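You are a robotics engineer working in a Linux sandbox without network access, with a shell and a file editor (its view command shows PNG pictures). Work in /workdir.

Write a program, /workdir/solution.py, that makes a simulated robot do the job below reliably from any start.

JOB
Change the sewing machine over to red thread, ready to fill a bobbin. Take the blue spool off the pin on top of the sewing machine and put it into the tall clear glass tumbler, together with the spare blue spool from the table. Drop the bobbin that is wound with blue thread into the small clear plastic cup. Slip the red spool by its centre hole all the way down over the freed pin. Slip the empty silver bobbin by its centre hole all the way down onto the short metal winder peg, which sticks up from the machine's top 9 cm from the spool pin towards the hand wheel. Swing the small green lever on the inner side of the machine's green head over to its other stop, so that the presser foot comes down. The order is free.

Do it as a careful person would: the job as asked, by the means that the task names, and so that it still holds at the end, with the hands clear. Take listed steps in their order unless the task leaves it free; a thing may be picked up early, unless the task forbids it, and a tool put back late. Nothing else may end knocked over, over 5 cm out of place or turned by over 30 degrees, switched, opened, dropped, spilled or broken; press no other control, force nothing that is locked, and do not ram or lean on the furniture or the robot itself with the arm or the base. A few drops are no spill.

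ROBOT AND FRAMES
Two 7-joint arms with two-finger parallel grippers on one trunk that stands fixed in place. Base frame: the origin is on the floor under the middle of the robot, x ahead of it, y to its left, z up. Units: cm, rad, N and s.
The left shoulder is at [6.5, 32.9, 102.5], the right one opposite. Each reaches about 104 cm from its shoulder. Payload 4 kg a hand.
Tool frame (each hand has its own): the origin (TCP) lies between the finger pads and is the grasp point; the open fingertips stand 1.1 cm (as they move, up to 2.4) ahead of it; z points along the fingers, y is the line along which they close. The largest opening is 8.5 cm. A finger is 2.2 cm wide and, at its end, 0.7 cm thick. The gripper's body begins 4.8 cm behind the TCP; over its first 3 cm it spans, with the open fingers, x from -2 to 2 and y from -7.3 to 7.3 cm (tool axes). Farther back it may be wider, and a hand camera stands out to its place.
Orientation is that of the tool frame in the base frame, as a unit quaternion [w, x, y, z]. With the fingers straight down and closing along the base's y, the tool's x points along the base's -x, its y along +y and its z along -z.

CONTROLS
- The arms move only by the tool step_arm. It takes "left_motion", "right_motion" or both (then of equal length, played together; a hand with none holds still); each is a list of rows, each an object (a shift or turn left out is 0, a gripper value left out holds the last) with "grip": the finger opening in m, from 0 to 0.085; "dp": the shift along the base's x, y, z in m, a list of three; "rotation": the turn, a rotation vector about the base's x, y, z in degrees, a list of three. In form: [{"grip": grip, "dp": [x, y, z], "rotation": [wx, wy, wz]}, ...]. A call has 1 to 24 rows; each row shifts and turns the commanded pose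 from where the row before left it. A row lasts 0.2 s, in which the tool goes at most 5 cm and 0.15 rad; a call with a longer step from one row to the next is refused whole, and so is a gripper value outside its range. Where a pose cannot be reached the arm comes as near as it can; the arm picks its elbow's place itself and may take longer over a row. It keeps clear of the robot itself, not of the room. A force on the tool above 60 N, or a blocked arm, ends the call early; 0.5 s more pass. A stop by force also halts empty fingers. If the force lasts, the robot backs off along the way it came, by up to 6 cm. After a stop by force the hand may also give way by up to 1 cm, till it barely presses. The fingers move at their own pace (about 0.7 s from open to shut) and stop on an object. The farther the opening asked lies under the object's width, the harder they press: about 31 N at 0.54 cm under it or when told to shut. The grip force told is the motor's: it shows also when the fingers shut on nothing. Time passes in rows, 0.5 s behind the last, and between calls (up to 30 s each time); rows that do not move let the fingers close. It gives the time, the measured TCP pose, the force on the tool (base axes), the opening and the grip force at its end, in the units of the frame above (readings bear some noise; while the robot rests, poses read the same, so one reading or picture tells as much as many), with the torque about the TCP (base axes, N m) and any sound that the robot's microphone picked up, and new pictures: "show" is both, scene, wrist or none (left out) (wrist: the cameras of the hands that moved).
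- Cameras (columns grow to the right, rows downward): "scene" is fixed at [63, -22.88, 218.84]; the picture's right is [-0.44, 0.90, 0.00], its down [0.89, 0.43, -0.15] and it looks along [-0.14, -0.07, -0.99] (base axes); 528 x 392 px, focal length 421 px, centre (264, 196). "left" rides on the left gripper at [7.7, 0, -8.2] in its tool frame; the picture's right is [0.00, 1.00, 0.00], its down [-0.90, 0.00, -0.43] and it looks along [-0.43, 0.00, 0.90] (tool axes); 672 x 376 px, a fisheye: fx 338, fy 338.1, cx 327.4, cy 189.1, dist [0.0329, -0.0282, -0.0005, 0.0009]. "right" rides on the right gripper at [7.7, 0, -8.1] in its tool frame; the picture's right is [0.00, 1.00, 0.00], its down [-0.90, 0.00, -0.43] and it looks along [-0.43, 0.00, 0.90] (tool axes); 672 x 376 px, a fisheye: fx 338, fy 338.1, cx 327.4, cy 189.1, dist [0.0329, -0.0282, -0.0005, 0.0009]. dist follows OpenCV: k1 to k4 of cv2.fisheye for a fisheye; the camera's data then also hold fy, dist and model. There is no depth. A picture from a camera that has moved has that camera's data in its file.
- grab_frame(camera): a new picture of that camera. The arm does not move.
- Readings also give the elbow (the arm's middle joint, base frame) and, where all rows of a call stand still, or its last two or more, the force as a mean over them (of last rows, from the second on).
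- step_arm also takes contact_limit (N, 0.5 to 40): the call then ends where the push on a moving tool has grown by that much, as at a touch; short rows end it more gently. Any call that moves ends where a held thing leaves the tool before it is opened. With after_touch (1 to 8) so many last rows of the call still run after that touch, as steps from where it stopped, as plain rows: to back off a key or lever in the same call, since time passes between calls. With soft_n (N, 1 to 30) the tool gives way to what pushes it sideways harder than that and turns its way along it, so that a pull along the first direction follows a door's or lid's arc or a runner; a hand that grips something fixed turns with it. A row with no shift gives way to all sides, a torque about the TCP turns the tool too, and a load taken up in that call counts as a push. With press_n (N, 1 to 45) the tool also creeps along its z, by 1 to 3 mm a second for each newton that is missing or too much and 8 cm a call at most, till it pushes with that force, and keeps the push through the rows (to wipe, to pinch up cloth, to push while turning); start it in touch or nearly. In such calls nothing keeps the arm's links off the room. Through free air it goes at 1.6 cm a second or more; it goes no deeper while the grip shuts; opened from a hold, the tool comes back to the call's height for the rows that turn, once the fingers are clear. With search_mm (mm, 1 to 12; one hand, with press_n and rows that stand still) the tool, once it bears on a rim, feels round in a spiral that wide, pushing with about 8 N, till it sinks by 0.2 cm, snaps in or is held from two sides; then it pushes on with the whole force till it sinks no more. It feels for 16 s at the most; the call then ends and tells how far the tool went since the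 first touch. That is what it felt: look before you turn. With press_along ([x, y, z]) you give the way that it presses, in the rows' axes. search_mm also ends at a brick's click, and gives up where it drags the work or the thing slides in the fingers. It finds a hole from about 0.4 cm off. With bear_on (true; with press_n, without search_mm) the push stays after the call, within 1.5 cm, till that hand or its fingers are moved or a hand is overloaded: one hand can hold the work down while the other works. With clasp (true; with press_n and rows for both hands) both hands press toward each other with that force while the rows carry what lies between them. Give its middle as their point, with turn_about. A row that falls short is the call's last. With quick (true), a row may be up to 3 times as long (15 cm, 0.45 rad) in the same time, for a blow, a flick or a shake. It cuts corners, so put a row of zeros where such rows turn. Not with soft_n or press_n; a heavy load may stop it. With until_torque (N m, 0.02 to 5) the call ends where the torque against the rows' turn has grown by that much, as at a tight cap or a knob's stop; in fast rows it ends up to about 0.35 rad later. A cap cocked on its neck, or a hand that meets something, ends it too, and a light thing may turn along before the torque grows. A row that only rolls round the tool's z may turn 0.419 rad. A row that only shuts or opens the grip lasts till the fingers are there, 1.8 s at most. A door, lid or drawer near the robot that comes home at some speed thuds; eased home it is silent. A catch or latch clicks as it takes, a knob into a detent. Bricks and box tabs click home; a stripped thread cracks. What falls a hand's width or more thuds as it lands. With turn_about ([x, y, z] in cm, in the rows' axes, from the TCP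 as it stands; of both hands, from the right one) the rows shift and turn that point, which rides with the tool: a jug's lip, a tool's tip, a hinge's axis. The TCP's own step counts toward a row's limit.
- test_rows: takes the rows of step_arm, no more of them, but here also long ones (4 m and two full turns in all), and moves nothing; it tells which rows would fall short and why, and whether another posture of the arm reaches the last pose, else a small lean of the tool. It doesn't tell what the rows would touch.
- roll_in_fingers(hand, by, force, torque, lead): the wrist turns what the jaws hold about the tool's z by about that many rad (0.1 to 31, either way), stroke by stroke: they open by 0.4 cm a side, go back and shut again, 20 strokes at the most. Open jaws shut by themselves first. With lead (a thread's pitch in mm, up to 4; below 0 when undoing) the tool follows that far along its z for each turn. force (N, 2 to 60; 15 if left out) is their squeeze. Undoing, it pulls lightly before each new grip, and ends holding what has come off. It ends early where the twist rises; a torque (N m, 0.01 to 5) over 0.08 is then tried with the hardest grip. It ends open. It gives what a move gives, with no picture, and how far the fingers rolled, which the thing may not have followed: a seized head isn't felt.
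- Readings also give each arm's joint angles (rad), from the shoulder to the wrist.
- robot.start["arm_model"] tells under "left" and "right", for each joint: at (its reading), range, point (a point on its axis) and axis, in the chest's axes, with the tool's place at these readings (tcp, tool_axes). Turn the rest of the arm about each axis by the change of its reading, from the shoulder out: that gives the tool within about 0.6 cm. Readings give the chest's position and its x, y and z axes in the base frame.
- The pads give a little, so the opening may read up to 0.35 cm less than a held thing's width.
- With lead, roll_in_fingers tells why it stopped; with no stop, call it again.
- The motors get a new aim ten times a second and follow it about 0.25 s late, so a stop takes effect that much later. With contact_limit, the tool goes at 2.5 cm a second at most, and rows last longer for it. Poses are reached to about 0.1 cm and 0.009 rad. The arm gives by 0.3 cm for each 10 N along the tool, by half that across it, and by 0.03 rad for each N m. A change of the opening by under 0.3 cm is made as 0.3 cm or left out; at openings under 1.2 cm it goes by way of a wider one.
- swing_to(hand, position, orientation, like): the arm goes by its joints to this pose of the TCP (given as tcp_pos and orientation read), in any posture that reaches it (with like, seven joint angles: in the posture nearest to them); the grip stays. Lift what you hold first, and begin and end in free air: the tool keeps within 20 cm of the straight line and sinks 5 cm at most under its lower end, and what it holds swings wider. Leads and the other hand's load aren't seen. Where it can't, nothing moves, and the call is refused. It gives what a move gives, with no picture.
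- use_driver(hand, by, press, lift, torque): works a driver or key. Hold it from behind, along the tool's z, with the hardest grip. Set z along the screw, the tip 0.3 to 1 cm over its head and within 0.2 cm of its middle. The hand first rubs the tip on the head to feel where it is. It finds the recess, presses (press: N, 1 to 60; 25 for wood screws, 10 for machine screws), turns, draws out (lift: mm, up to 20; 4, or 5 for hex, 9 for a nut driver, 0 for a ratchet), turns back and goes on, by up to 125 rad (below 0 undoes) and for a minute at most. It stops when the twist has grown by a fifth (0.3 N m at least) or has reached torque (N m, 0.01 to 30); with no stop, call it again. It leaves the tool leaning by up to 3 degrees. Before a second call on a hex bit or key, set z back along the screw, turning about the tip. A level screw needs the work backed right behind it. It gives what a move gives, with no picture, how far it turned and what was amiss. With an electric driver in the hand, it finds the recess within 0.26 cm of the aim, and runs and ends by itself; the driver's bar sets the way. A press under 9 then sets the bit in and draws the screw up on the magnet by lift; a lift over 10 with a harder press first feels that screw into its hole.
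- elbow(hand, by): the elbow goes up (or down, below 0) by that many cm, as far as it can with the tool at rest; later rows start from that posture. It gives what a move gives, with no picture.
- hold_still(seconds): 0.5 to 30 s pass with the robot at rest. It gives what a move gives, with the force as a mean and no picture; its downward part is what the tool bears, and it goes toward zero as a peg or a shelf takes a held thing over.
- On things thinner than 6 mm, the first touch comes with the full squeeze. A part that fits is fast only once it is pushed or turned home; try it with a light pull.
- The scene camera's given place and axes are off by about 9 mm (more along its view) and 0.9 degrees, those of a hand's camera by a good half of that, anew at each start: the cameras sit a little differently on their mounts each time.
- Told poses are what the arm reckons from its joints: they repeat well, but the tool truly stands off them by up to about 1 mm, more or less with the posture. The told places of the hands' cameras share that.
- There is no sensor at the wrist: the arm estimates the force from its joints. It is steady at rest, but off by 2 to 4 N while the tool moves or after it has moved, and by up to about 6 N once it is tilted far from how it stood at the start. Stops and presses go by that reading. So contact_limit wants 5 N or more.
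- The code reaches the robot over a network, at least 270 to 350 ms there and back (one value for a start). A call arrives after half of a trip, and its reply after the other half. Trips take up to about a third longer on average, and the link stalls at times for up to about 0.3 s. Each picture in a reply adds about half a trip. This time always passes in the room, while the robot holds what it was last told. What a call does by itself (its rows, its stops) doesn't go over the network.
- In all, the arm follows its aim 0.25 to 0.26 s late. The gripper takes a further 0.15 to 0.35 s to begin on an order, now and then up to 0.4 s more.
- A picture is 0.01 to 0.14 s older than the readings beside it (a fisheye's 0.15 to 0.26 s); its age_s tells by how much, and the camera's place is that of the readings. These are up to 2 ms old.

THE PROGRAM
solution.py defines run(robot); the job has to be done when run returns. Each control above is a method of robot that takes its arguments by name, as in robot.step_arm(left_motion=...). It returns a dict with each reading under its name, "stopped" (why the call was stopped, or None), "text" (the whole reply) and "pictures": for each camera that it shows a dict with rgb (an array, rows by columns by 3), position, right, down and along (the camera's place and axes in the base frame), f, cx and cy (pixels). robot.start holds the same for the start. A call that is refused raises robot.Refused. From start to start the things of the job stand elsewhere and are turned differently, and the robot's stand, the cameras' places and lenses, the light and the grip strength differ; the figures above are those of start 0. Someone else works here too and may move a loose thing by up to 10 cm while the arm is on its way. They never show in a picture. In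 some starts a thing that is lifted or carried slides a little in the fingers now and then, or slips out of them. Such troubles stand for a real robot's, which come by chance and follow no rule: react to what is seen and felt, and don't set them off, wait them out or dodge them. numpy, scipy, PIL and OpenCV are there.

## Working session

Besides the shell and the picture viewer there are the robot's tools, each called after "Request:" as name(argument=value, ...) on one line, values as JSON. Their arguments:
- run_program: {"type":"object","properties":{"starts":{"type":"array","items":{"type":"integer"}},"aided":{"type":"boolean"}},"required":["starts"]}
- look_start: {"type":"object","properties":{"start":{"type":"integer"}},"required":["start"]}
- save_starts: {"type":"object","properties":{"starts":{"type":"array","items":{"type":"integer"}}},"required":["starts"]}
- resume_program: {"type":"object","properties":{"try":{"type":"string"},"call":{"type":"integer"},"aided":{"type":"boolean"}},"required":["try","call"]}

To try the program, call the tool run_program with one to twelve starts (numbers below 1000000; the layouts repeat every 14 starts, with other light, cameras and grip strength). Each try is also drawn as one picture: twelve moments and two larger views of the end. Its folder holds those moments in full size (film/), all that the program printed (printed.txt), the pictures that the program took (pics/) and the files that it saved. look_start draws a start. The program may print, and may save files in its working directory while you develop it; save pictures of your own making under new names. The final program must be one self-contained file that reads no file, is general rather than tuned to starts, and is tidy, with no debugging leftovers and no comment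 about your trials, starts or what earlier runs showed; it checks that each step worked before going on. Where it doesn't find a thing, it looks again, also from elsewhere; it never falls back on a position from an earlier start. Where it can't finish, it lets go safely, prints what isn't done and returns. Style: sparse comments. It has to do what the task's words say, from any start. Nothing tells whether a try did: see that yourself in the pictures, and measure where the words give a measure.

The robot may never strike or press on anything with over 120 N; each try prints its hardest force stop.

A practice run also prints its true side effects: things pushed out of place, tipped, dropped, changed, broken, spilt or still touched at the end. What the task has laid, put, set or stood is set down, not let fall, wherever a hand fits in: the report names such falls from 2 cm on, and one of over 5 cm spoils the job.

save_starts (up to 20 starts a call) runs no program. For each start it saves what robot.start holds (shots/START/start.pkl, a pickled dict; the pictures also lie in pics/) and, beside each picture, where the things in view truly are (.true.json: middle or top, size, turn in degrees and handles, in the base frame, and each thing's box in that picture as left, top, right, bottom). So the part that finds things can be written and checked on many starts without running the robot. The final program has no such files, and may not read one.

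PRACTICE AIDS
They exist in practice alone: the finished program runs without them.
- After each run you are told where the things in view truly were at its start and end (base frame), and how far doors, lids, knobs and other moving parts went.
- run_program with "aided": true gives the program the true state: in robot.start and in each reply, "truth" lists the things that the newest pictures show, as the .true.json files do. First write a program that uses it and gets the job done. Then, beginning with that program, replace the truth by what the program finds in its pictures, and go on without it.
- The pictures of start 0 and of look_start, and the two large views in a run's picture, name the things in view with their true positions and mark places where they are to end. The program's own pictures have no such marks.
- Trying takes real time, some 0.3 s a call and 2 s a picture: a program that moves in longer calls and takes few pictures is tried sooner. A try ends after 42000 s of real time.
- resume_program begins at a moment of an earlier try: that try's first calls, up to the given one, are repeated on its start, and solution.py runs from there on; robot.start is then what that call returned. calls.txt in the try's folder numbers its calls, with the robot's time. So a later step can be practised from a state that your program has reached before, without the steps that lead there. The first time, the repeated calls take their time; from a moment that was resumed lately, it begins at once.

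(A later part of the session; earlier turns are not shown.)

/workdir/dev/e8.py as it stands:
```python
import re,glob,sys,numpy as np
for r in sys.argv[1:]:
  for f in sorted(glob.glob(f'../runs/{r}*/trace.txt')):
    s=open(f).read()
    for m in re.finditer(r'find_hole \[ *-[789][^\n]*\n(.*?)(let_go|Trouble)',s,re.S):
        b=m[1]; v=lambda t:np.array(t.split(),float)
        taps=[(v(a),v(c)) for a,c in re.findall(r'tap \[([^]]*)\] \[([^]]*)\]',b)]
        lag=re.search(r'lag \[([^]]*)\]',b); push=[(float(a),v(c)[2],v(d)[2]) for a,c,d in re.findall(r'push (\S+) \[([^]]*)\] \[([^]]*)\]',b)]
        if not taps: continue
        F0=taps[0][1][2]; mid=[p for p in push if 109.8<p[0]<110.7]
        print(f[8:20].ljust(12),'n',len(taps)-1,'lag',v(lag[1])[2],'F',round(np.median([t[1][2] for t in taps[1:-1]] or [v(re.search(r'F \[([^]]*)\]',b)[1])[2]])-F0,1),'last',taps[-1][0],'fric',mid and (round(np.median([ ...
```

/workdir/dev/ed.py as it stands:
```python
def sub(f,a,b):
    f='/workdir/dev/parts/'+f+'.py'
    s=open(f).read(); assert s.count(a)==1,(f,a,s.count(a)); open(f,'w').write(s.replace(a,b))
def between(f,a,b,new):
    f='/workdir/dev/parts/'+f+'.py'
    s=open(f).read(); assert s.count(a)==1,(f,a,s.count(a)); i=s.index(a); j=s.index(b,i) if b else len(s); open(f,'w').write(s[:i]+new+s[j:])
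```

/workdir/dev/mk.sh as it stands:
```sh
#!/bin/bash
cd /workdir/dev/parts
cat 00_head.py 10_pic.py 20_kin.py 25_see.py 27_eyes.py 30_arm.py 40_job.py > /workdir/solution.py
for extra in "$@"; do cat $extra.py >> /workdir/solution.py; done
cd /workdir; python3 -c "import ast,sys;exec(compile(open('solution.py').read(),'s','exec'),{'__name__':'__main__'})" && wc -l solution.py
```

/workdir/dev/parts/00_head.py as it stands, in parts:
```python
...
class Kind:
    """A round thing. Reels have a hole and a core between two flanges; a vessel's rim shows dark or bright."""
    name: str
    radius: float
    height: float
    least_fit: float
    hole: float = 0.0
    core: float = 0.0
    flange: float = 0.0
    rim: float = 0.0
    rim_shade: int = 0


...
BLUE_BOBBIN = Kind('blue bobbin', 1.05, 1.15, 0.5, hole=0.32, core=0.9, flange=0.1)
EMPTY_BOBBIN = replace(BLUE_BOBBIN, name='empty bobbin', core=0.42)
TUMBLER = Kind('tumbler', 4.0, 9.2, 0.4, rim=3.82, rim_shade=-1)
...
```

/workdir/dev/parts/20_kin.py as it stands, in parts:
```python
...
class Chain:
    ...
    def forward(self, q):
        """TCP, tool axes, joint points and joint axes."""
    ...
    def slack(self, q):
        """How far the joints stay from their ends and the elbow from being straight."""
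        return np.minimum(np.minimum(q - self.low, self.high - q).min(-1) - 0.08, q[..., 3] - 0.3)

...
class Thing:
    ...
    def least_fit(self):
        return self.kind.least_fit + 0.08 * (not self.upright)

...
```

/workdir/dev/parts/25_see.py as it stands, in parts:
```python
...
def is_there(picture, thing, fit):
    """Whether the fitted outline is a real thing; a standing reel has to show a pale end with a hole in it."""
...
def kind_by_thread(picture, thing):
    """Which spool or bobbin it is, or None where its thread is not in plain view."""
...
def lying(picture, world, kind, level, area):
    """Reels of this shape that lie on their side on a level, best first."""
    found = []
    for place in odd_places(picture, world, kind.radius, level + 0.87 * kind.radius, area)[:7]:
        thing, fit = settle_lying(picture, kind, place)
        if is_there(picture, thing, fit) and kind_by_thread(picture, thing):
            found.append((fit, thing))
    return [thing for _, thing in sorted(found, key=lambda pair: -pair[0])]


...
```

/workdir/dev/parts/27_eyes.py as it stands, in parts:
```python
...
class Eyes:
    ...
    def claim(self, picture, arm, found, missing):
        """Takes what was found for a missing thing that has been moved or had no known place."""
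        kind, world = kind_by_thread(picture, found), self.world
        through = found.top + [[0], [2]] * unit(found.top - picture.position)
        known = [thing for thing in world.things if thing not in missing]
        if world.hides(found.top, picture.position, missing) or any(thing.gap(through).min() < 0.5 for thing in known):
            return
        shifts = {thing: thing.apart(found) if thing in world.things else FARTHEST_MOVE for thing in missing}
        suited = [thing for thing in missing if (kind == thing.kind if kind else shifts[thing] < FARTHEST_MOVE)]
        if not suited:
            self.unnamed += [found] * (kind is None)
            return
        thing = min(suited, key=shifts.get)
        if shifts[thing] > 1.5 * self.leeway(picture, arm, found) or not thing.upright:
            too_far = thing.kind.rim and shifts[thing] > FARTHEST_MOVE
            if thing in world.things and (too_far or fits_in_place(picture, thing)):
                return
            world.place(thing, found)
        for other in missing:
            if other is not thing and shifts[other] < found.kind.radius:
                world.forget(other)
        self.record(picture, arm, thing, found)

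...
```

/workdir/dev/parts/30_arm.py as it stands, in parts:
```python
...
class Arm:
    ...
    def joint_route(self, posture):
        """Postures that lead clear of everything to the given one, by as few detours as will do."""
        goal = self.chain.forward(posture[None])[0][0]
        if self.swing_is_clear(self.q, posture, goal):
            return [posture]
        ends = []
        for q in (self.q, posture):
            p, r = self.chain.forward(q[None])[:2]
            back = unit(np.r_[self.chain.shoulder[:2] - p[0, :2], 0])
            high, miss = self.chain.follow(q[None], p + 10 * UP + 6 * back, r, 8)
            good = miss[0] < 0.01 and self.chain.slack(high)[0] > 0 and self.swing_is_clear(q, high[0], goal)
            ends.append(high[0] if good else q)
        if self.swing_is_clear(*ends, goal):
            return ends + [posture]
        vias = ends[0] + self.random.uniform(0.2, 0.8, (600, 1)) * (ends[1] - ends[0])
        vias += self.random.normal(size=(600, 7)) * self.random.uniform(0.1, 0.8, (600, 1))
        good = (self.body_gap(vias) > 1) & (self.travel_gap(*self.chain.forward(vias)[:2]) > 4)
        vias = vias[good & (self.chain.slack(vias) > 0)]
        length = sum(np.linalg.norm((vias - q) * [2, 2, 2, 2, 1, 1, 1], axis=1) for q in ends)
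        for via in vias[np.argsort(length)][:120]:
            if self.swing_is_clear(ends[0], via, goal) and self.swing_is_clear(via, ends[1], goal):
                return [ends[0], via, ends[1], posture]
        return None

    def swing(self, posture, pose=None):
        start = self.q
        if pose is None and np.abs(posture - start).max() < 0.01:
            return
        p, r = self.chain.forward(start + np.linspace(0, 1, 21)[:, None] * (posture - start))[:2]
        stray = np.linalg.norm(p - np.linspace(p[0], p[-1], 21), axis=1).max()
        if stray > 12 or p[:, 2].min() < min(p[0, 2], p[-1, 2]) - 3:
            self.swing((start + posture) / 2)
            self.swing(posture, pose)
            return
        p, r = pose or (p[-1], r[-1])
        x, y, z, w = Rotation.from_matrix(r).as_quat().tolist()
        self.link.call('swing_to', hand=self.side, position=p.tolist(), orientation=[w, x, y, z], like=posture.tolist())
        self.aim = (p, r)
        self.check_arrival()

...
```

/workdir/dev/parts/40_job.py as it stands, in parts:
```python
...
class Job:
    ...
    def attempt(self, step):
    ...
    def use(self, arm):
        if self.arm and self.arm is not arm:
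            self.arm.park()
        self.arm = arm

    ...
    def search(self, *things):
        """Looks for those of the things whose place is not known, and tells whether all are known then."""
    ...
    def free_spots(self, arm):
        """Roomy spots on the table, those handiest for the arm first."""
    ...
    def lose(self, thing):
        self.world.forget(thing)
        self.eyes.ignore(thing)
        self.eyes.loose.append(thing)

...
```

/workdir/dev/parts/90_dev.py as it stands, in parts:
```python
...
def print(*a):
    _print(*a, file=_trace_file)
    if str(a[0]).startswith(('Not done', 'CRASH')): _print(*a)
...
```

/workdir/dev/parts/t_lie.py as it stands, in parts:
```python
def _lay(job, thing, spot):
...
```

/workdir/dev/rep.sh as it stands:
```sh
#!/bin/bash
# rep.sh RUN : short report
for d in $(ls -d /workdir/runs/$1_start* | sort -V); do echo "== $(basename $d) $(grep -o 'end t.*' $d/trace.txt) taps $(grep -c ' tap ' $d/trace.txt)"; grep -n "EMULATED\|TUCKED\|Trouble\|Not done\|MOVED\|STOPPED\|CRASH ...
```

```bash
cd /workdir/dev; cat > f3.py <<'E'
import glob,re,sys,numpy as np
np.set_printoptions(precision=1,suppress=True)
for run in sys.argv[1:]:
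  for f in sorted(glob.glob(f'../runs/{run}_start*/trace.txt')):
    q=None; loaded=False; out=[]; step=''
    for line in open(f):
        if line.startswith('pick'): step=line.split()[1][0]+line.split()[2][0]
        m=re.search(r'reach (\w+) az (\S+) q \[(.*?)\]',line)
        if m:
            q1=np.array(m[3].split(),float)
            if loaded==1: d=np.abs(q1-q).max(); loaded=2
            q=q1
        m=re.search(r'load\[.*change \[(.*?)\] (\S+) op (\S+)',line)
        if m:
            if not loaded: loaded=1; op0=float(m[3])
            elif loaded==2: out.append(f'{step} {d:.1f}/{np.linalg.norm(np.array(m[1].split(),float)):.2f}/{float(m[3])-op0:+.2f}'); loaded=3
        if 'let_go' in line or line.startswith('lose'): loaded=0
    print(f.split('/')[2],' | '.join(out))
E
python3 f3.py 026 027 028 030
```

```text
026_start40 bs 0.3/0.04/+0.00 | bs 0.7/0.02/+0.00 | rs 0.6/0.03/-0.12 | eb 0.6/0.02/+0.00 | bb 0.4/0.01/+0.00
026_start41 bs 0.2/0.03/+0.00 | bs 0.9/0.03/+0.00 | rs 1.4/0.03/+0.00 | eb 0.5/0.06/+0.00 | bb 0.3/0.22/-0.24
026_start42 
026_start43 bs 0.4/0.07/-0.13 | bs 0.9/0.05/-0.04 | rs 0.9/0.06/-0.13 | eb 0.8/0.06/+0.00 | bb 0.3/0.04/+0.00
026_start44 bs 0.3/0.05/+0.00 | bs 2.0/0.00/+0.00 | rs 1.3/0.06/+0.00 | eb 1.2/0.03/+0.00 | bb 0.3/0.02/+0.00
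026_start45 bs 0.3/0.03/-0.03 | bs 1.8/0.14/+0.00 | rs 1.0/0.03/+0.00 | eb 1.0/0.04/+0.00 | bb 0.1/0.16/+0.00
026_start46 bs 0.2/0.04/+0.00 | bs 0.8/0.07/+0.00 | rs 0.6/0.06/+0.00 | eb 0.6/0.27/-0.04 | bb 0.4/0.02/+0.00
026_start47 bs 0.2/0.06/+0.00 | bs 1.1/0.04/+0.00 | rs 1.0/0.02/+0.00 | eb 0.6/0.02/+0.00 | bb 1.0/0.02/+0.00 | bb 1.0/0.04/+0.00
030_start105 bs 0.3/0.03/+0.00 | bs 1.9/0.05/+0.00 | rs 1.1/0.02/-0.05 | eb 0.9/0.06/+0.00 | bb 0.8/0.00/+0.00
030_start119 bs 0.2/0.13/-0.03 | bs 1.9/0.11/+0.00 | rs 1.1/0.04/-0.03 | eb 0.9/0.05/+0.00 | bb 0.8/0.03/+0.00
030_start125 bs 0.2/0.06/+0.00 | bs 0.7/0.03/+0.00 | rs 1.1/0.03/+0.00 | eb 0.6/0.00/+0.00 | bb 0.3/0.04/+0.00
030_start48 bs 0.4/0.18/-0.08 | bs 1.7/0.14/-0.13 | rs 1.6/0.02/+0.00 | eb 1.3/0.08/-0.19 | bb 0.3/0.03/+0.00
030_start49 bs 0.3/0.01/+0.00 | bs 2.4/0.04/+0.00 | rs 1.1/0.02/+0.00 | eb 0.9/0.29/+0.00 | bb 0.8/0.02/+0.00
030_start50 bs 0.2/0.02/+0.00 | bs 2.2/0.06/-0.03 | rs 1.2/0.01/+0.00 | eb 1.0/0.06/+0.00 | bb 0.1/0.06/+0.00
030_start51 bs 0.5/0.08/+0.00 | bs 1.5/0.11/-0.06 | rs 1.0/0.02/+0.00 | eb 0.6/0.04/-0.03 | bb 0.2/0.11/+0.00
030_start52 bs 0.4/0.02/+0.00 | bs 1.1/0.06/+0.00 | bs 0.9/0.03/+0.00 | rs 1.8/0.04/+0.00 | eb 1.3/0.04/+0.00 | bb 0.6/0.04/+0.00
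030_start53 bs 0.6/0.09/+0.00 | bs 0.8/0.05/+0.00 | rs 2.0/0.00/+0.00 | eb 1.1/0.07/+0.00 | bb 0.3/0.04/+0.00
030_start54 bs 0.4/0.04/+0.00 | bs 0.9/0.07/-0.04 | rs 0.6/0.04/+0.00 | eb 0.5/0.13/+0.00 | bb 0.5/0.06/+0.00
030_start55 bs 0.3/0.06/+0.00 | bs 0.7/0.02/+0.00 | rs 1.2/0.03/+0.00 | eb 0.9/0.01/+0.00 | bb 0.5/0.05/+0.00
030_start59 bs 0.3/0.02/+0.00 | bs 1.4/0.14/-0.04 | rs 1.2/0.10/-0.08 | eb 1.0/0.10/+0.00 | bb 0.1/0.05/+0.00
```

```bash
cd /workdir/dev; cp -r parts parts_032; python3 - <<'E'
from ed import *
sub('30_arm','''        start = self.q
        if pose is None and np.abs(posture - start).max() < 0.01:
            return
        p, r = self.chain.forward(start + np.linspace(0, 1, 21)[:, None] * (posture - start))[:2]
        stray = np.linalg.norm(p - np.linspace(p[0], p[-1], 21), axis=1).max()
        if stray > 12 or p[:, 2].min() < min(p[0, 2], p[-1, 2]) - 3:
            self.swing((start + posture) / 2)
''','''        """A wide swing is made in parts, none of which may end with the wrist straight."""
        if pose is None and np.abs(posture - self.q).max() < 0.01:
            return
        way = np.linspace(self.q, posture, 21)
        p, r = self.chain.forward(way)[:2]
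        stray = np.linalg.norm(p - np.linspace(p[0], p[-1], 21), axis=1).max()
        if stray > 12 or p[:, 2].min() < min(p[0, 2], p[-1, 2]) - 3:
            self.swing(max(way[[10, 8, 12, 6, 14]], key=lambda q: min(abs(q[5]), 0.25)))
''')
sub('30_arm',"vias = vias[good & (self.chain.slack(vias) > 0)]","vias = vias[good & (self.chain.slack(vias) > 0) & (np.abs(vias[:, 5]) > 0.2)]")
sub('27_eyes',"known = [thing for thing in world.things if thing not in missing]","known = [thing for thing in world.things if thing not in missing] + self.unnamed")
sub('00_head','''    least_fit: float
''','''    least_fit: float
    least_fit_lying: float = 0.58
''')
sub('00_head',"name='empty bobbin', core=0.42)","name='empty bobbin', core=0.42, least_fit_lying=0.45)")
sub('20_kin',"return self.kind.least_fit + 0.08 * (not self.upright)","return self.kind.least_fit if self.upright else self.kind.least_fit_lying")
sub('25_see',"        if is_there(picture, thing, fit) and kind_by_thread(picture, thing):","        if fit > 0.58 and is_there(picture, thing, fit) and kind_by_thread(picture, thing):")
E
sed -n '1,17p' parts/t_lie.py > parts/t_lie2.py; cat >> parts/t_lie2.py <<'E'

def _work(self):
    self.attempt(self.survey)
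    spot = self.free_spots(self.arm)[0]
    self.attempt(lambda: _lay(self, self.empty, spot))
    self.lose(self.empty)
    ok = any(self.attempt(self.mount_bobbin) for _ in range(3))
    self.attempt(lambda: self.use(None))
    return [] if ok else ['bobbin']
Job.work = _work
E
./mk.sh 90_dev t_lie2
```

```text
1938 solution.py
```

Request:
run_program(starts=[63,60,66,55], aided=true)

```text
start 63: the program ran to its end; ended at 205 s after 103 calls; force stops 0; side effects: none; picture: runs/034_start63/film.png
truly, at the start (base frame, cm): thread spool middle [46.0, 77.1, 111.5], turned -135.0 degrees; tumbler middle [13.9, 66.4, 84.6], turned 39.0 degrees; thread spool middle [8.3, 75.0, 82.5], turned -147.0 degrees; bobbin middle [4.7, 84.6, 80.6], turned -107.0 degrees; dosing cup middle [-1.8, 75.0, 82.6], turned 14.0 degrees; thread spool middle [24.5, 56.7, 82.5], turned 173.0 degrees; spool pin top [46.0, 77.1, 109.1], turned -45.0 degrees; bobbin middle [16.8, 56.4, 80.6], turned 165.0 degrees; bobbin winder top [50.6, 69.6, 109.4], turned -45.0 degrees; presser foot lever middle [31.4, 80.5, 97.7], turned to 50.0 degrees (shut 0.0, open 50.0); sewing machine run button middle [26.3, 84.2, 98.5], slid to -0.0 (shut 0.0, open 0.3); bobbin winder slider middle [46.2, 69.9, 109.8], slid to 0.0 (shut 0.0, open 2.0); sewing machine speed dial middle [45.5, 63.2, 99.0], turned to 55.0 degrees (shut 0.0, open 110.0); bobbin cover middle [26.7, 84.0, 87.6], slid to 0.0 (shut 0.0, open 3.6); sewing machine middle [35.2, 79.0, 96.7], turned -45.0 degrees; bobbin winder spindle middle [50.6, 69.6, 109.7], turned to 0.0 degrees (shut 0.0, open 360.0)
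truly, at the end (base frame, cm): thread spool middle [46.0, 77.1, 111.5], turned -135.0 degrees; tumbler middle [13.9, 66.4, 84.6], turned 39.0 degrees; thread spool middle [8.3, 75.0, 82.5], turned -147.0 degrees; bobbin middle [4.7, 84.6, 80.6], turned -107.0 degrees; dosing cup middle [-1.8, 75.0, 82.6], turned 14.0 degrees; thread spool middle [24.5, 56.7, 82.5], turned 173.0 degrees; spool pin top [46.0, 77.1, 109.1], turned -45.0 degrees; bobbin middle [50.6, 69.7, 110.0], turned 67.0 degrees; bobbin winder top [50.6, 69.7, 109.4], turned -45.0 degrees; presser foot lever middle [31.4, 80.5, 97.7], turned to 49.9 degrees (shut 0.0, open 50.0); sewing machine run button middle [26.3, 84.2, 98.5], slid to -0.0 (shut 0.0, open 0.3); bobbin winder slider middle [46.2, 69.9, 109.8], slid to 0.0 (shut 0.0, open 2.0); sewing machine speed dial middle [45.5, 63.2, 99.0], turned to 55.0 degrees (shut 0.0, open 110.0); bobbin cover middle [26.7, 84.0, 87.6], slid to 0.0 (shut 0.0, open 3.6); sewing machine middle [35.2, 79.0, 96.7], turned -45.0 degrees; bobbin winder spindle middle [50.6, 69.7, 109.7], turned to 0.3 degrees (shut 0.0, open 360.0)
truly, parts that move: presser foot lever turns from 0 (shut) to 50 (open) degrees: 50 at the start, 49.9 to 50 on the way, 49.9 at the end; sewing machine run button slides from 0 (shut) to 3 (open) mm: -0 at the start, -0 to -0 on the way, -0 at the end; bobbin winder slider slides from 0 (shut) to 20 (open) mm: 0 at the start, 0 to 0 on the way, 0 at the end; sewing machine speed dial turns from 0 (shut) to 110 (open) degrees: 55 at the start, 55 to 55 on the way, 55 at the end; bobbin cover slides from 0 (shut) to 36 (open) mm: 0 at the start, 0 to 0 on the way, 0 at the end; bobbin winder spindle turns from 0 (shut) to 360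 (open) degrees: 0 at the start, -1.1 to 0.3 on the way, 0.3 at the end; sewing machine hand wheel turns from 0 (shut) to 360 (open) degrees: -0 at the start, -0 to -0 on the way, 0 at the end; sewing machine power switch turns from 0 (shut) to 50 (open) degrees: -0 at the start, -0 to -0 on the way, -0 at the end

start 60: the program ran to its end; ended at 288 s after 139 calls; force stops 0; side effects: none; picture: runs/034_start60/film.png
truly, at the start (base frame, cm): thread spool middle [47.0, -57.0, 111.5], turned 90.0 degrees; tumbler middle [63.7, -22.8, 84.6], turned 169.0 degrees; thread spool middle [72.0, -24.5, 82.5], turned 80.0 degrees; bobbin middle [83.9, -26.7, 80.6], turned -144.0 degrees; dosing cup middle [88.2, -43.0, 82.6], turned -64.0 degrees; thread spool middle [44.2, -22.6, 82.5], turned -134.0 degrees; spool pin top [47.0, -57.0, 109.1], turned 180.0 degrees; bobbin middle [50.0, -29.4, 80.6], turned 167.0 degrees; bobbin winder top [38.5, -55.0, 109.4], turned 180.0 degrees; presser foot lever middle [59.7, -49.1, 97.7], turned to 50.0 degrees (shut 0.0, open 50.0); sewing machine hand wheel middle [29.6, -55.0, 102.5], turned to -0.0 degrees (shut 0.0, open 360.0); sewing machine plug middle [25.0, -83.7, 100.0], turned -180.0 degrees; bobbin winder spindle middle [38.5, -55.0, 109.7], turned to 0.0 degrees (shut 0.0, open 360.0); bobbin winder slider middle [41.8, -52.1, 109.8], slid to 0.0 (shut 0.0, open 2.0); sewing machine speed dial middle [37.5, -46.9, 99.0], turned to 55.0 degrees (shut 0.0, open 110.0); sewing machine cord middle [28.2, -76.4, 84.1]
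truly, at the end (base frame, cm): thread spool middle [47.0, -57.0, 111.5], turned 90.0 degrees; tumbler middle [63.7, -22.8, 84.6], turned 169.0 degrees; thread spool middle [72.0, -24.5, 82.5], turned 80.0 degrees; bobbin middle [83.9, -26.7, 80.6], turned -144.0 degrees; dosing cup middle [88.2, -43.0, 82.6], turned -64.0 degrees; thread spool middle [44.2, -22.6, 82.5], turned -134.0 degrees; spool pin top [47.0, -57.0, 109.1], turned -180.0 degrees; bobbin middle [38.5, -55.0, 110.0], turned -104.0 degrees; bobbin winder top [38.5, -55.0, 109.4], turned -144.0 degrees; presser foot lever middle [59.7, -49.1, 97.7], turned to 49.5 degrees (shut 0.0, open 50.0); sewing machine hand wheel middle [29.6, -55.0, 102.5], turned to 0.0 degrees (shut 0.0, open 360.0); sewing machine plug middle [25.0, -83.7, 100.0], turned -180.0 degrees; bobbin winder slider middle [41.8, -52.1, 109.8], slid to 0.0 (shut 0.0, open 2.0); sewing machine speed dial middle [37.5, -46.9, 99.0], turned to 55.0 degrees (shut 0.0, open 110.0); sewing machine cord middle [28.2, -76.4, 84.1]; sewing machine power switch middle [34.5, -46.9, 90.5], turned to -0.0 degrees (shut 0.0, open 50.0)
truly, parts that move: presser foot lever turns from 0 (shut) to 50 (open) degrees: 50 at the start, 49.5 to 50 on the way, 49.5 at the end; sewing machine hand wheel turns from 0 (shut) to 360 (open) degrees: -0 at the start, -0 to -0 on the way, 0 at the end; bobbin winder spindle turns from 0 (shut) to 360 (open) degrees: 0 at the start, -0.1 to 36.5 on the way, 36.3 at the end; bobbin winder slider slides from 0 (shut) to 20 (open) mm: 0 at the start, 0 to 0 on the way, 0 at the end; sewing machine speed dial turns from 0 (shut) to 110 (open) degrees: 55 at the start, 55 to 55 on the way, 55 at the end; sewing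 machine power switch turns from 0 (shut) to 50 (open) degrees: -0 at the start, -0 to -0 on the way, -0 at the end; needle drawer slides from 0 (shut) to 336 (open) mm: 0 at the start, 0 to 0 on the way, 0 at the end; sewing machine run button slides from 0 (shut) to 3 (open) mm: -0 at the start, -0 to -0 on the way, -0 at the end

start 66: the program ran to its end; ended at 211 s after 107 calls; force stops 0; side effects: none; picture: runs/034_start66/film.png
truly, at the start (base frame, cm): thread spool middle [80.6, -14.1, 111.5], turned 135.0 degrees; tumbler middle [68.7, 15.4, 84.6], turned 153.0 degrees; thread spool middle [76.5, 30.8, 82.5], turned -54.0 degrees; bobbin middle [88.4, 29.4, 80.6], turned -130.0 degrees; dosing cup middle [99.0, 26.2, 82.6], turned 51.0 degrees; thread spool middle [51.5, 3.0, 82.5], turned -108.0 degrees; spool pin top [80.6, -14.1, 109.1], turned -135.0 degrees; bobbin middle [63.6, 5.6, 80.6], turned -4.0 degrees; bobbin winder top [73.2, -18.7, 109.4], turned -135.0 degrees; presser foot lever middle [84.0, 0.4, 97.7], turned to 50.0 degrees (shut 0.0, open 50.0); sewing machine hand wheel middle [66.9, -25.1, 102.5], turned to -0.0 degrees (shut 0.0, open 360.0); sewing machine speed dial middle [66.7, -13.7, 99.0], turned to 55.0 degrees (shut 0.0, open 110.0); bobbin winder spindle middle [73.2, -18.7, 109.7], turned to 0.0 degrees (shut 0.0, open 360.0); sewing machine power switch middle [64.6, -15.8, 90.5], turned to -0.0 degrees (shut 0.0, open 50.0); bobbin winder slider middle [73.5, -14.4, 109.8], slid to 0.0 (shut 0.0, open 2.0); thimble middle [42.4, -7.1, 81.0], turned 135.0 degrees
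truly, at the end (base frame, cm): thread spool middle [80.6, -14.1, 111.5], turned 135.0 degrees; tumbler middle [68.7, 15.4, 84.6], turned 153.0 degrees; thread spool middle [76.5, 30.8, 82.5], turned -54.0 degrees; bobbin middle [88.4, 29.4, 80.6], turned -130.0 degrees; dosing cup middle [99.0, 26.2, 82.6], turned 51.0 degrees; thread spool middle [51.5, 3.0, 82.5], turned -108.0 degrees; spool pin top [80.6, -14.1, 109.1], turned -135.0 degrees; bobbin middle [73.2, -18.7, 110.0], turned 17.0 degrees; bobbin winder top [73.2, -18.7, 109.4], turned -125.0 degrees; presser foot lever middle [84.0, 0.4, 97.7], turned to 49.8 degrees (shut 0.0, open 50.0); sewing machine hand wheel middle [66.9, -25.1, 102.5], turned to 0.0 degrees (shut 0.0, open 360.0); sewing machine speed dial middle [66.7, -13.7, 99.0], turned to 55.0 degrees (shut 0.0, open 110.0); bobbin winder spindle middle [73.2, -18.7, 109.7], turned to 10.5 degrees (shut 0.0, open 360.0); sewing machine power switch middle [64.6, -15.8, 90.5], turned to -0.0 degrees (shut 0.0, open 50.0); bobbin winder slider middle [73.5, -14.4, 109.8], slid to 0.0 (shut 0.0, open 2.0); thimble middle [42.4, -7.1, 81.0], turned 135.0 degrees
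truly, parts that move: presser foot lever turns from 0 (shut) to 50 (open) degrees: 50 at the start, 49.8 to 50 on the way, 49.8 at the end; sewing machine hand wheel turns from 0 (shut) to 360 (open) degrees: -0 at the start, -0 to -0 on the way, 0 at the end; sewing machine speed dial turns from 0 (shut) to 110 (open) degrees: 55 at the start, 55 to 55 on the way, 55 at the end; bobbin winder spindle turns from 0 (shut) to 360 (open) degrees: 0 at the start, 0 to 10.5 on the way, 10.5 at the end; sewing machine power switch turns from 0 (shut) to 50 (open) degrees: -0 at the start, -0 to -0 on the way, -0 at the end; bobbin winder slider slides from 0 (shut) to 20 (open) mm: 0 at the start, 0 to 0 on the way, 0 at the end; sewing machine run button slides from 0 (shut) to 3 (open) mm: -0 at the start, -0 to -0 on the way, -0 at the end; bobbin cover slides from 0 (shut) to 36 (open) mm: 0 at the start, 0 to 0 on the way, 0 at the end

start 55: the program ran to its end; ended at 143 s after 75 calls; force stops 0; side effects: none; picture: runs/034_start55/film.png
truly, at the start (base frame, cm): thread spool middle [87.7, -21.2, 111.5], turned 135.0 degrees; tumbler middle [75.9, 14.1, 84.6], turned 149.0 degrees; thread spool middle [85.5, 18.6, 82.5], turned 148.0 degrees; bobbin middle [97.6, 19.4, 80.6], turned -147.0 degrees; dosing cup middle [89.9, 27.0, 82.6], turned -93.0 degrees; thread spool middle [61.8, -2.7, 82.5], turned 63.0 degrees; spool pin top [87.7, -21.2, 109.1], turned -135.0 degrees; bobbin middle [72.8, -1.0, 80.6], turned -108.0 degrees; bobbin winder top [80.3, -25.8, 109.4], turned -135.0 degrees; presser foot lever middle [91.1, -6.6, 97.7], turned to 50.0 degrees (shut 0.0, open 50.0); sewing machine hand wheel middle [73.9,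 -32.1, 102.5], turned to -0.0 degrees (shut 0.0, open 360.0); thimble middle [49.5, -14.1, 81.0], turned 135.0 degrees; sewing machine speed dial middle [73.8, -20.8, 99.0], turned to 55.0 degrees (shut 0.0, open 110.0); sewing machine power switch middle [71.7, -22.9, 90.5], turned to -0.0 degrees (shut 0.0, open 50.0); bobbin winder spindle middle [80.3, -25.8, 109.7], turned to 0.0 degrees (shut 0.0, open 360.0); bobbin winder slider middle [80.5, -21.4, 109.8], slid to 0.0 (shut 0.0, open 2.0)
truly, at the end (base frame, cm): thread spool middle [87.7, -21.2, 111.5], turned 135.0 degrees; tumbler middle [75.9, 14.1, 84.6], turned 149.0 degrees; thread spool middle [85.5, 18.6, 82.5], turned 148.0 degrees; bobbin middle [97.6, 19.4, 80.6], turned -147.0 degrees; dosing cup middle [89.9, 27.0, 82.6], turned -93.0 degrees; thread spool middle [61.8, -2.7, 82.5], turned 63.0 degrees; spool pin top [87.7, -21.2, 109.1], turned -135.0 degrees; bobbin middle [80.3, -25.8, 110.0], turned 104.0 degrees; bobbin winder top [80.3, -25.8, 109.4], turned -134.0 degrees; presser foot lever middle [91.1, -6.6, 97.7], turned to 49.8 degrees (shut 0.0, open 50.0); sewing machine hand wheel middle [73.9, -32.1, 102.5], turned to 0.0 degrees (shut 0.0, open 360.0); thimble middle [49.5, -14.1, 81.0], turned 135.0 degrees; sewing machine speed dial middle [73.8, -20.8, 99.0], turned to 55.0 degrees (shut 0.0, open 110.0); sewing machine power switch middle [71.7, -22.9, 90.5], turned to -0.0 degrees (shut 0.0, open 50.0); bobbin winder slider middle [80.5, -21.4, 109.8], slid to 0.0 (shut 0.0, open 2.0)
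truly, parts that move: presser foot lever turns from 0 (shut) to 50 (open) degrees: 50 at the start, 49.8 to 50 on the way, 49.8 at the end; sewing machine hand wheel turns from 0 (shut) to 360 (open) degrees: -0 at the start, -0 to -0 on the way, 0 at the end; sewing machine speed dial turns from 0 (shut) to 110 (open) degrees: 55 at the start, 55 to 55 on the way, 55 at the end; sewing machine power switch turns from 0 (shut) to 50 (open) degrees: -0 at the start, -0 to -0 on the way, -0 at the end; bobbin winder spindle turns from 0 (shut) to 360 (open) degrees: 0 at the start, -0.1 to 1.1 on the way, 1.1 at the end; bobbin winder slider slides from 0 (shut) to 20 (open) mm: 0 at the start, 0 to 0 on the way, 0 at the end; sewing machine run button slides from 0 (shut) to 3 (open) mm: -0 at the start, -0 to -0 on the way, -0 at the end; bobbin cover slides from 0 (shut) to 36 (open) mm: 0 at the start, 0 to 0 on the way, 0 at the end
```

```bash
cd /workdir/dev; ./rep.sh 034; grep -A60 find_hole ../runs/034_start60/trace.txt | cut -c1-200; grep -B14 find_hole ../runs/034_start60/trace.txt | cut -c1-200; python3 e8.py 030 034
```

```text
== 034_start55 end t 142.4 taps 2
25:lose empty bobbin t 74.2
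== 034_start60 end t 287.8 taps 20
25:   MOVED empty bobbin [ 1.56  6.26 -0.  ]
31:   REFUSED it found no way there; nothing moved
34:lose empty bobbin t 107.0
38:shift_aside empty bobbin   t 108.8
60:   MOVED empty bobbin [ 0.38  0.97 -0.  ]
== 034_start63 end t 204.8 taps 2
43:Trouble: the way keeps changing
45:lose empty bobbin t 126.0
== 034_start66 end t 211.1 taps 7
29:lose empty bobbin t 79.4
33:shift_aside empty bobbin   t 81.2
find_hole [ -8.28   2.6  113.89]  t 189.9
      tap [ 0.1  -0.03  0.72] [0.9 0.1 2.8]
    creep True left [-0.02  0.03  0.93] lag [-0.02  0.02  0.35] F [-0.4  1.5  9.2] cpu0.0
      tap [ 0.02 -0.06  0.01] [-0.8  1.4  8.9]
      tap [0.03 0.04 0.01] [0.5 1.3 8.9]
      tap [0.01 0.04 0.01] [-1.2  3.   9.4]
      tap [-0.06 -0.05 -0.  ] [-1.6  2.3  8.5]
      tap [-0.03  0.03  0.01] [ 0.2  1.3 10.9]
      tap [ 0.01 -0.02  0.01] [ 0.1  1.8 11.1]
      tap [ 0.04 -0.01 -0.  ] [-0.6  2.1 11.2]
      tap [-0.07  0.01 -0.  ] [-0.4  1.7 11.2]
      tap [-0.03  0.14 -0.02] [-0.3  1.8  9.8]
      tap [0.07 0.02 0.02] [-0.9  2.1 10.5]
      tap [-0.05  0.04  0.03] [0.7 1.2 8.9]
      tap [-0.    0.1  -0.01] [0.8 0.7 5. ]
      tap [ 0.09 -0.06  0.02] [-0.2  2.5 10.9]
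      tap [-0.06 -0.12  0.01] [ 0.6  2.6 11.7]
      tap [ 0.11  0.1  -0.03] [ 0.9  1.4 10.9]
      tap [-0.07 -0.09  0.02] [-1.1  1.7 11.6]
      tap [ 0.05 -0.12  0.01] [-0.8  2.3 11.6]
      tap [-0.07  0.13  0.01] [ 1.2  0.  11. ]
      tap [ 0.05  0.08 -0.27] [0.9 1.2 5.6]
      push 110.7 [-0.02 -0.02  0.28] [-1.1  0.8  8.3]
      push 110.28 [-0.02 -0.01  0.24] [-0.3  0.3  7.9]
      push 109.87 [-0.02  0.    0.22] [ 0.5 -0.1  9.3]
      push 109.54 [-0.04  0.    0.27] [0.9 0.9 8.1]
      push 109.43 [-0.03 -0.04  0.55] [-0.7  2.1 13.8]
      push 109.42 [-0.03 -0.04  0.92] [-1.7  3.3 21. ]
    creep True left [-0.03 -0.04  4.01] lag [-0.03 -0.04  0.92] F [-1.7  3.3 21. ] cpu0.0
    load[29] [-1.04 -0.05  1.88] pitch 45.0 change [-0.   -0.03 -0.  ] 0.0 op 1.8 err [ 0.1   0.01 -0.01] tilt 180 believed 1
    let_go (array([ 38.66, -54.98, 109.39]), 2.6) cpu0.0
    reach right az -106 q [-2.06 -0.97 -1.42  1.44  0.07  1.49 -1.3 ] cpu0.1
  [30] t279 thread.verify.view r cpu0.6: blue_spool[0.01 0.15] yaw 0.6
    is_seated True cpu0.0
    verify True cpu0.7
    park right cpu0.0
mounts [[ 0.    0.    0.    0.    0.    0.  ]
 [-1.56  0.26 -0.47 -0.57  0.95  0.01]] end t 287.8
pick empty bobbin right tilt45 t 162.5
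    reach right az -86 q [-1.94 -1.17 -1.71  1.33 -0.37  1.43 -1.46] cpu0.3
  [23] t166 fetch.pick.approach r cpu0.5: tumbler cup blue_spool blue_bobbin empty_bobbin yaw 0.6
   MOVED empty bobbin [ 0.38  0.97 -0.  ]
    reach right az -86 q [-1.95 -1.17 -1.73  1.29 -0.36  1.45 -1.49] cpu0.3
  [24] t170 fetch.pick.approach r cpu0.3: tumbler cup blue_spool blue_bobbin empty_bobbin yaw 0.6
  [25] t173 fetch.pick.approach r cpu0.7: empty_bobbin yaw 0.6
    feel False left [ 0.03 -0.03  0.03] cpu0.0
    load[26] [-0.81  0.    2.11] pitch 45.0 change [-0.02  0.   -0.02] 0.0 op 2.08 err [-0.01  0.06  0.01] tilt 180 believed 0
    reach right az -106 q [-2.19 -0.7  -1.43  1.54  0.01  1.35 -1.17] cpu0.3
    load[27] [-1.04 -0.05  1.88] pitch 45.0 change [-0.23 -0.05 -0.23] 0.0 op 1.84 err [0.09 0.05 0.05] tilt 178 believed 0
  [27] t185 mount_bobbin.thread.approach r cpu0.6: blue_spool[0.01 0.08] winder_peg[ 0.03 -0.01] yaw 0.6
    load[28] [-1.04 -0.02  1.88] pitch 45.0 change [0.   0.03 0.  ] 0.0 op 1.84 err [ 0.07 -0.01  0.01] tilt 178 believed 0
  [28] t188 mount_bobbin.thread.approach r cpu0.6: blue_spool[-0.02  0.06] yaw 0.6
find_hole [ -8.28   2.6  113.89]  t 189.9
030_start105 n 2 lag 0.34 F 6.4 last [ 0.04  0.01 -0.22] fric (np.float64(0.33), np.float64(4.6)) max 14.8
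030_start119 n 4 lag 0.29 F 2.5 last [-0.02 -0.02 -0.2 ] fric (np.float64(0.32), np.float64(5.4)) max 15.1
030_start125 n 1 lag 0.28 F 4.4 last [ 0.05 -0.03 -0.16] fric (np.float64(0.76), np.float64(8.5)) max 16.7
030_start48/ n 1 lag 0.36 F 3.1 last [-0.01 -0.01 -0.15] fric (np.float64(0.87), np.float64(7.7)) max 16.7
030_start49/ n 9 lag 0.26 F 4.4 last [ 0.02 -0.05 -0.09] fric (np.float64(0.25), np.float64(4.9)) max 11.0
030_start50/ n 4 lag 0.32 F 4.3 last [ 0.02  0.04 -0.13] fric (np.float64(0.73), np.float64(10.4)) max 23.3
030_start51/ n 7 lag 0.31 F 4.9 last [-0.05 -0.01 -0.22] fric (np.float64(0.34), np.float64(4.2)) max 12.4
030_start52/ n 1 lag 0.36 F 5.7 last [-0.   -0.07 -0.36] fric (np.float64(0.32), np.float64(3.4)) max 11.1
030_start53/ n 1 lag 0.38 F 2.9 last [-0.02  0.03 -0.29] fric (np.float64(0.48), np.float64(4.9)) max 10.0
030_start54/ n 4 lag 0.27 F 6.6 last [-0.08 -0.03 -0.22] fric (np.float64(0.36), np.float64(7.4)) max 17.4
030_start55/ n 3 lag 0.34 F 3.7 last [ 0.03 -0.1  -0.14] fric (np.float64(0.56), np.float64(7.8)) max 11.4
030_start59/ n 4 lag 0.24 F 4.9 last [-0.06  0.02 -0.22] fric (np.float64(0.52), np.float64(10.0)) max 16.6
034_start55/ n 1 lag 0.41 F 4.5 last [-0.    0.01 -0.25] fric (np.float64(0.6), np.float64(4.8)) max 11.4
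034_start60/ n 19 lag 0.35 F 8.1 last [ 0.05  0.08 -0.27] fric (np.float64(0.23), np.float64(5.8)) max 21.0
034_start63/ n 1 lag 0.28 F 5.7 last [-0.04  0.01 -0.25] fric (np.float64(0.38), np.float64(5.6)) max 16.3
034_start66/ n 6 lag 0.28 F 4.5 last [-0.06 -0.   -0.34] fric (np.float64(0.46), np.float64(7.0)) max 14.8
```

```bash
cd /workdir/dev; ./mk.sh; cd /workdir; python3 - <<'E'
import ast,re,collections
src=open('solution.py').read(); tree=ast.parse(src)
words=collections.Counter(re.findall(r'[A-Za-z_]\w*',src))
names=set()
for n in ast.walk(tree):
    if isinstance(n,(ast.FunctionDef,ast.ClassDef)): names.add(n.name)
    if isinstance(n,ast.Name) and isinstance(n.ctx,ast.Store): names.add(n.id)
    if isinstance(n,ast.Attribute) and isinstance(n.ctx,ast.Store): names.add(n.attr)
    if isinstance(n,ast.alias): names.add(n.asname or n.name)
print([n for n in names if words[n]<2])
for f in ast.walk(tree):
    if isinstance(f,ast.FunctionDef):
        st={n.id for n in ast.walk(f) if isinstance(n,ast.Name) and isinstance(n.ctx,ast.Store)}|{a.arg for a in f.args.args}
        ld={n.id for n in ast.walk(f) if isinstance(n,ast.Name) and isinstance(n.ctx,ast.Load)}
        if st-ld-{'_','self'}: print(f.name,st-ld-{'_','self'})
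print([(i+1,len(l)) for i,l in enumerate(src.split('\n')) if len(l)>120])
print(re.findall(r'open\(|truth|pickle|print\(.*',src))
E
```

```text
1802 solution.py
['run']
[(163, 127), (484, 126), (485, 124), (540, 124), (566, 121), (619, 127), (625, 126), (709, 123), (710, 123), (751, 121), (837, 123), (853, 121), (864, 130), (1007, 128), (1279, 131), (1449, 126), (1466, 126), (1485, 124), (1644, 121), (1757, 127)]
["print('Trouble:', trouble)", "print('Not done:', step)"]
```

Request:
run_program(starts=[1000])

```text
start 1000: the program ran to its end; ended at 336 s after 196 calls; force stops 0; side effects: none; picture: runs/035_start1000/film.png
truly, at the start (base frame, cm): thread spool middle [87.0, 27.0, 111.5], turned 180.0 degrees; tumbler middle [53.0, 40.7, 84.6], turned 85.0 degrees; thread spool middle [62.7, 58.5, 82.5], turned 3.0 degrees; bobbin middle [66.8, 65.1, 80.6], turned 83.0 degrees; dosing cup middle [73.1, 67.9, 82.6], turned -119.0 degrees; thread spool middle [58.6, 26.8, 82.5], turned -163.0 degrees; spool pin top [87.0, 27.0, 109.1], turned -90.0 degrees; bobbin middle [59.1, 33.7, 80.6], turned -144.0 degrees; bobbin winder top [85.0, 18.5, 109.4], turned -90.0 degrees; presser foot lever middle [79.1, 39.7, 97.7], turned to 50.0 degrees (shut 0.0, open 50.0); sewing machine speed dial middle [76.9, 17.5, 99.0], turned to 55.0 degrees (shut 0.0, open 110.0)
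truly, at the end (base frame, cm): thread spool middle [54.1, 42.0, 83.7], turned -122.0 degrees; tumbler middle [53.0, 40.7, 84.6], turned 85.0 degrees; thread spool middle [51.8, 39.5, 83.7], turned -4.0 degrees; bobbin middle [73.3, 67.6, 81.0], turned 112.0 degrees; dosing cup middle [73.1, 67.9, 82.6], turned -119.0 degrees; thread spool middle [87.0, 27.0, 111.5], turned 162.0 degrees; spool pin top [87.0, 27.0, 109.1], turned -90.0 degrees; bobbin middle [85.0, 18.5, 110.0], turned -166.0 degrees; bobbin winder top [85.0, 18.5, 109.4], turned -52.0 degrees; presser foot lever middle [79.2, 39.7, 96.0], turned to -0.0 degrees (shut 0.0, open 50.0); sewing machine speed dial middle [76.9, 17.5, 99.0], turned to 55.0 degrees (shut 0.0, open 110.0)
truly, parts that move: presser foot lever turns from 0 (shut) to 50 (open) degrees: 50 at the start, -0 to 50 on the way, -0 at the end; sewing machine speed dial turns from 0 (shut) to 110 (open) degrees: 55 at the start, 55 to 55 on the way, 55 at the end; bobbin winder slider slides from 0 (shut) to 20 (open) mm: 0 at the start, 0 to 0 on the way, 0 at the end; bobbin winder spindle turns from 0 (shut) to 360 (open) degrees: 0 at the start, 0 to 37.7 on the way, 37.7 at the end; sewing machine hand wheel turns from 0 (shut) to 360 (open) degrees: -0 at the start, -0 to -0 on the way, 0 at the end; sewing machine run button slides from 0 (shut) to 3 (open) mm: -0 at the start, -0 to -0 on the way, -0 at the end; sewing machine power switch turns from 0 (shut) to 50 (open) degrees: -0 at the start, -0 to -0 on the way, -0 at the end; needle drawer slides from 0 (shut) to 336 (open) mm: 0 at the start, 0 to 0 on the way, 0 at the end
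```

```bash
cd /workdir/dev; cp ../solution.py sol_035.py; cat parts/t_spin.py; grep -l "spin" ../runs/0*/trace.txt | head -0; grep -h -B1 "SPIN\|spindle" ../runs/031*/trace.txt | cut -c1-160 | head -70
```

```text
_press2 = Arm.press
def _press3(self, *a, **k):
    r = _old_press(self, *a, **k)
    if self.load:
        T = self.link.robot.grab_frame(camera=self.side).get('truth') or []
        s = [t['now'] for t in T if 'spindle' in t['name']] or [t['yaw'] for t in T if t['name'] == 'bobbin winder']
        held = self.load.carried_by(*self.pose); u = _true(T, held)
        print('      spin', s, 'foot', held.foot - JOB[0].peg.top, 'lag', r - self.aim[0], self.reading('wrist_force'), u and (u['tilt'], u['yaw']), 't', self.link.last['t'])
    return r
Arm.press = _press3
def _work(self):
    self.attempt(self.survey); self.attempt(self.mount_bobbin); return []
Job.work = _work
```

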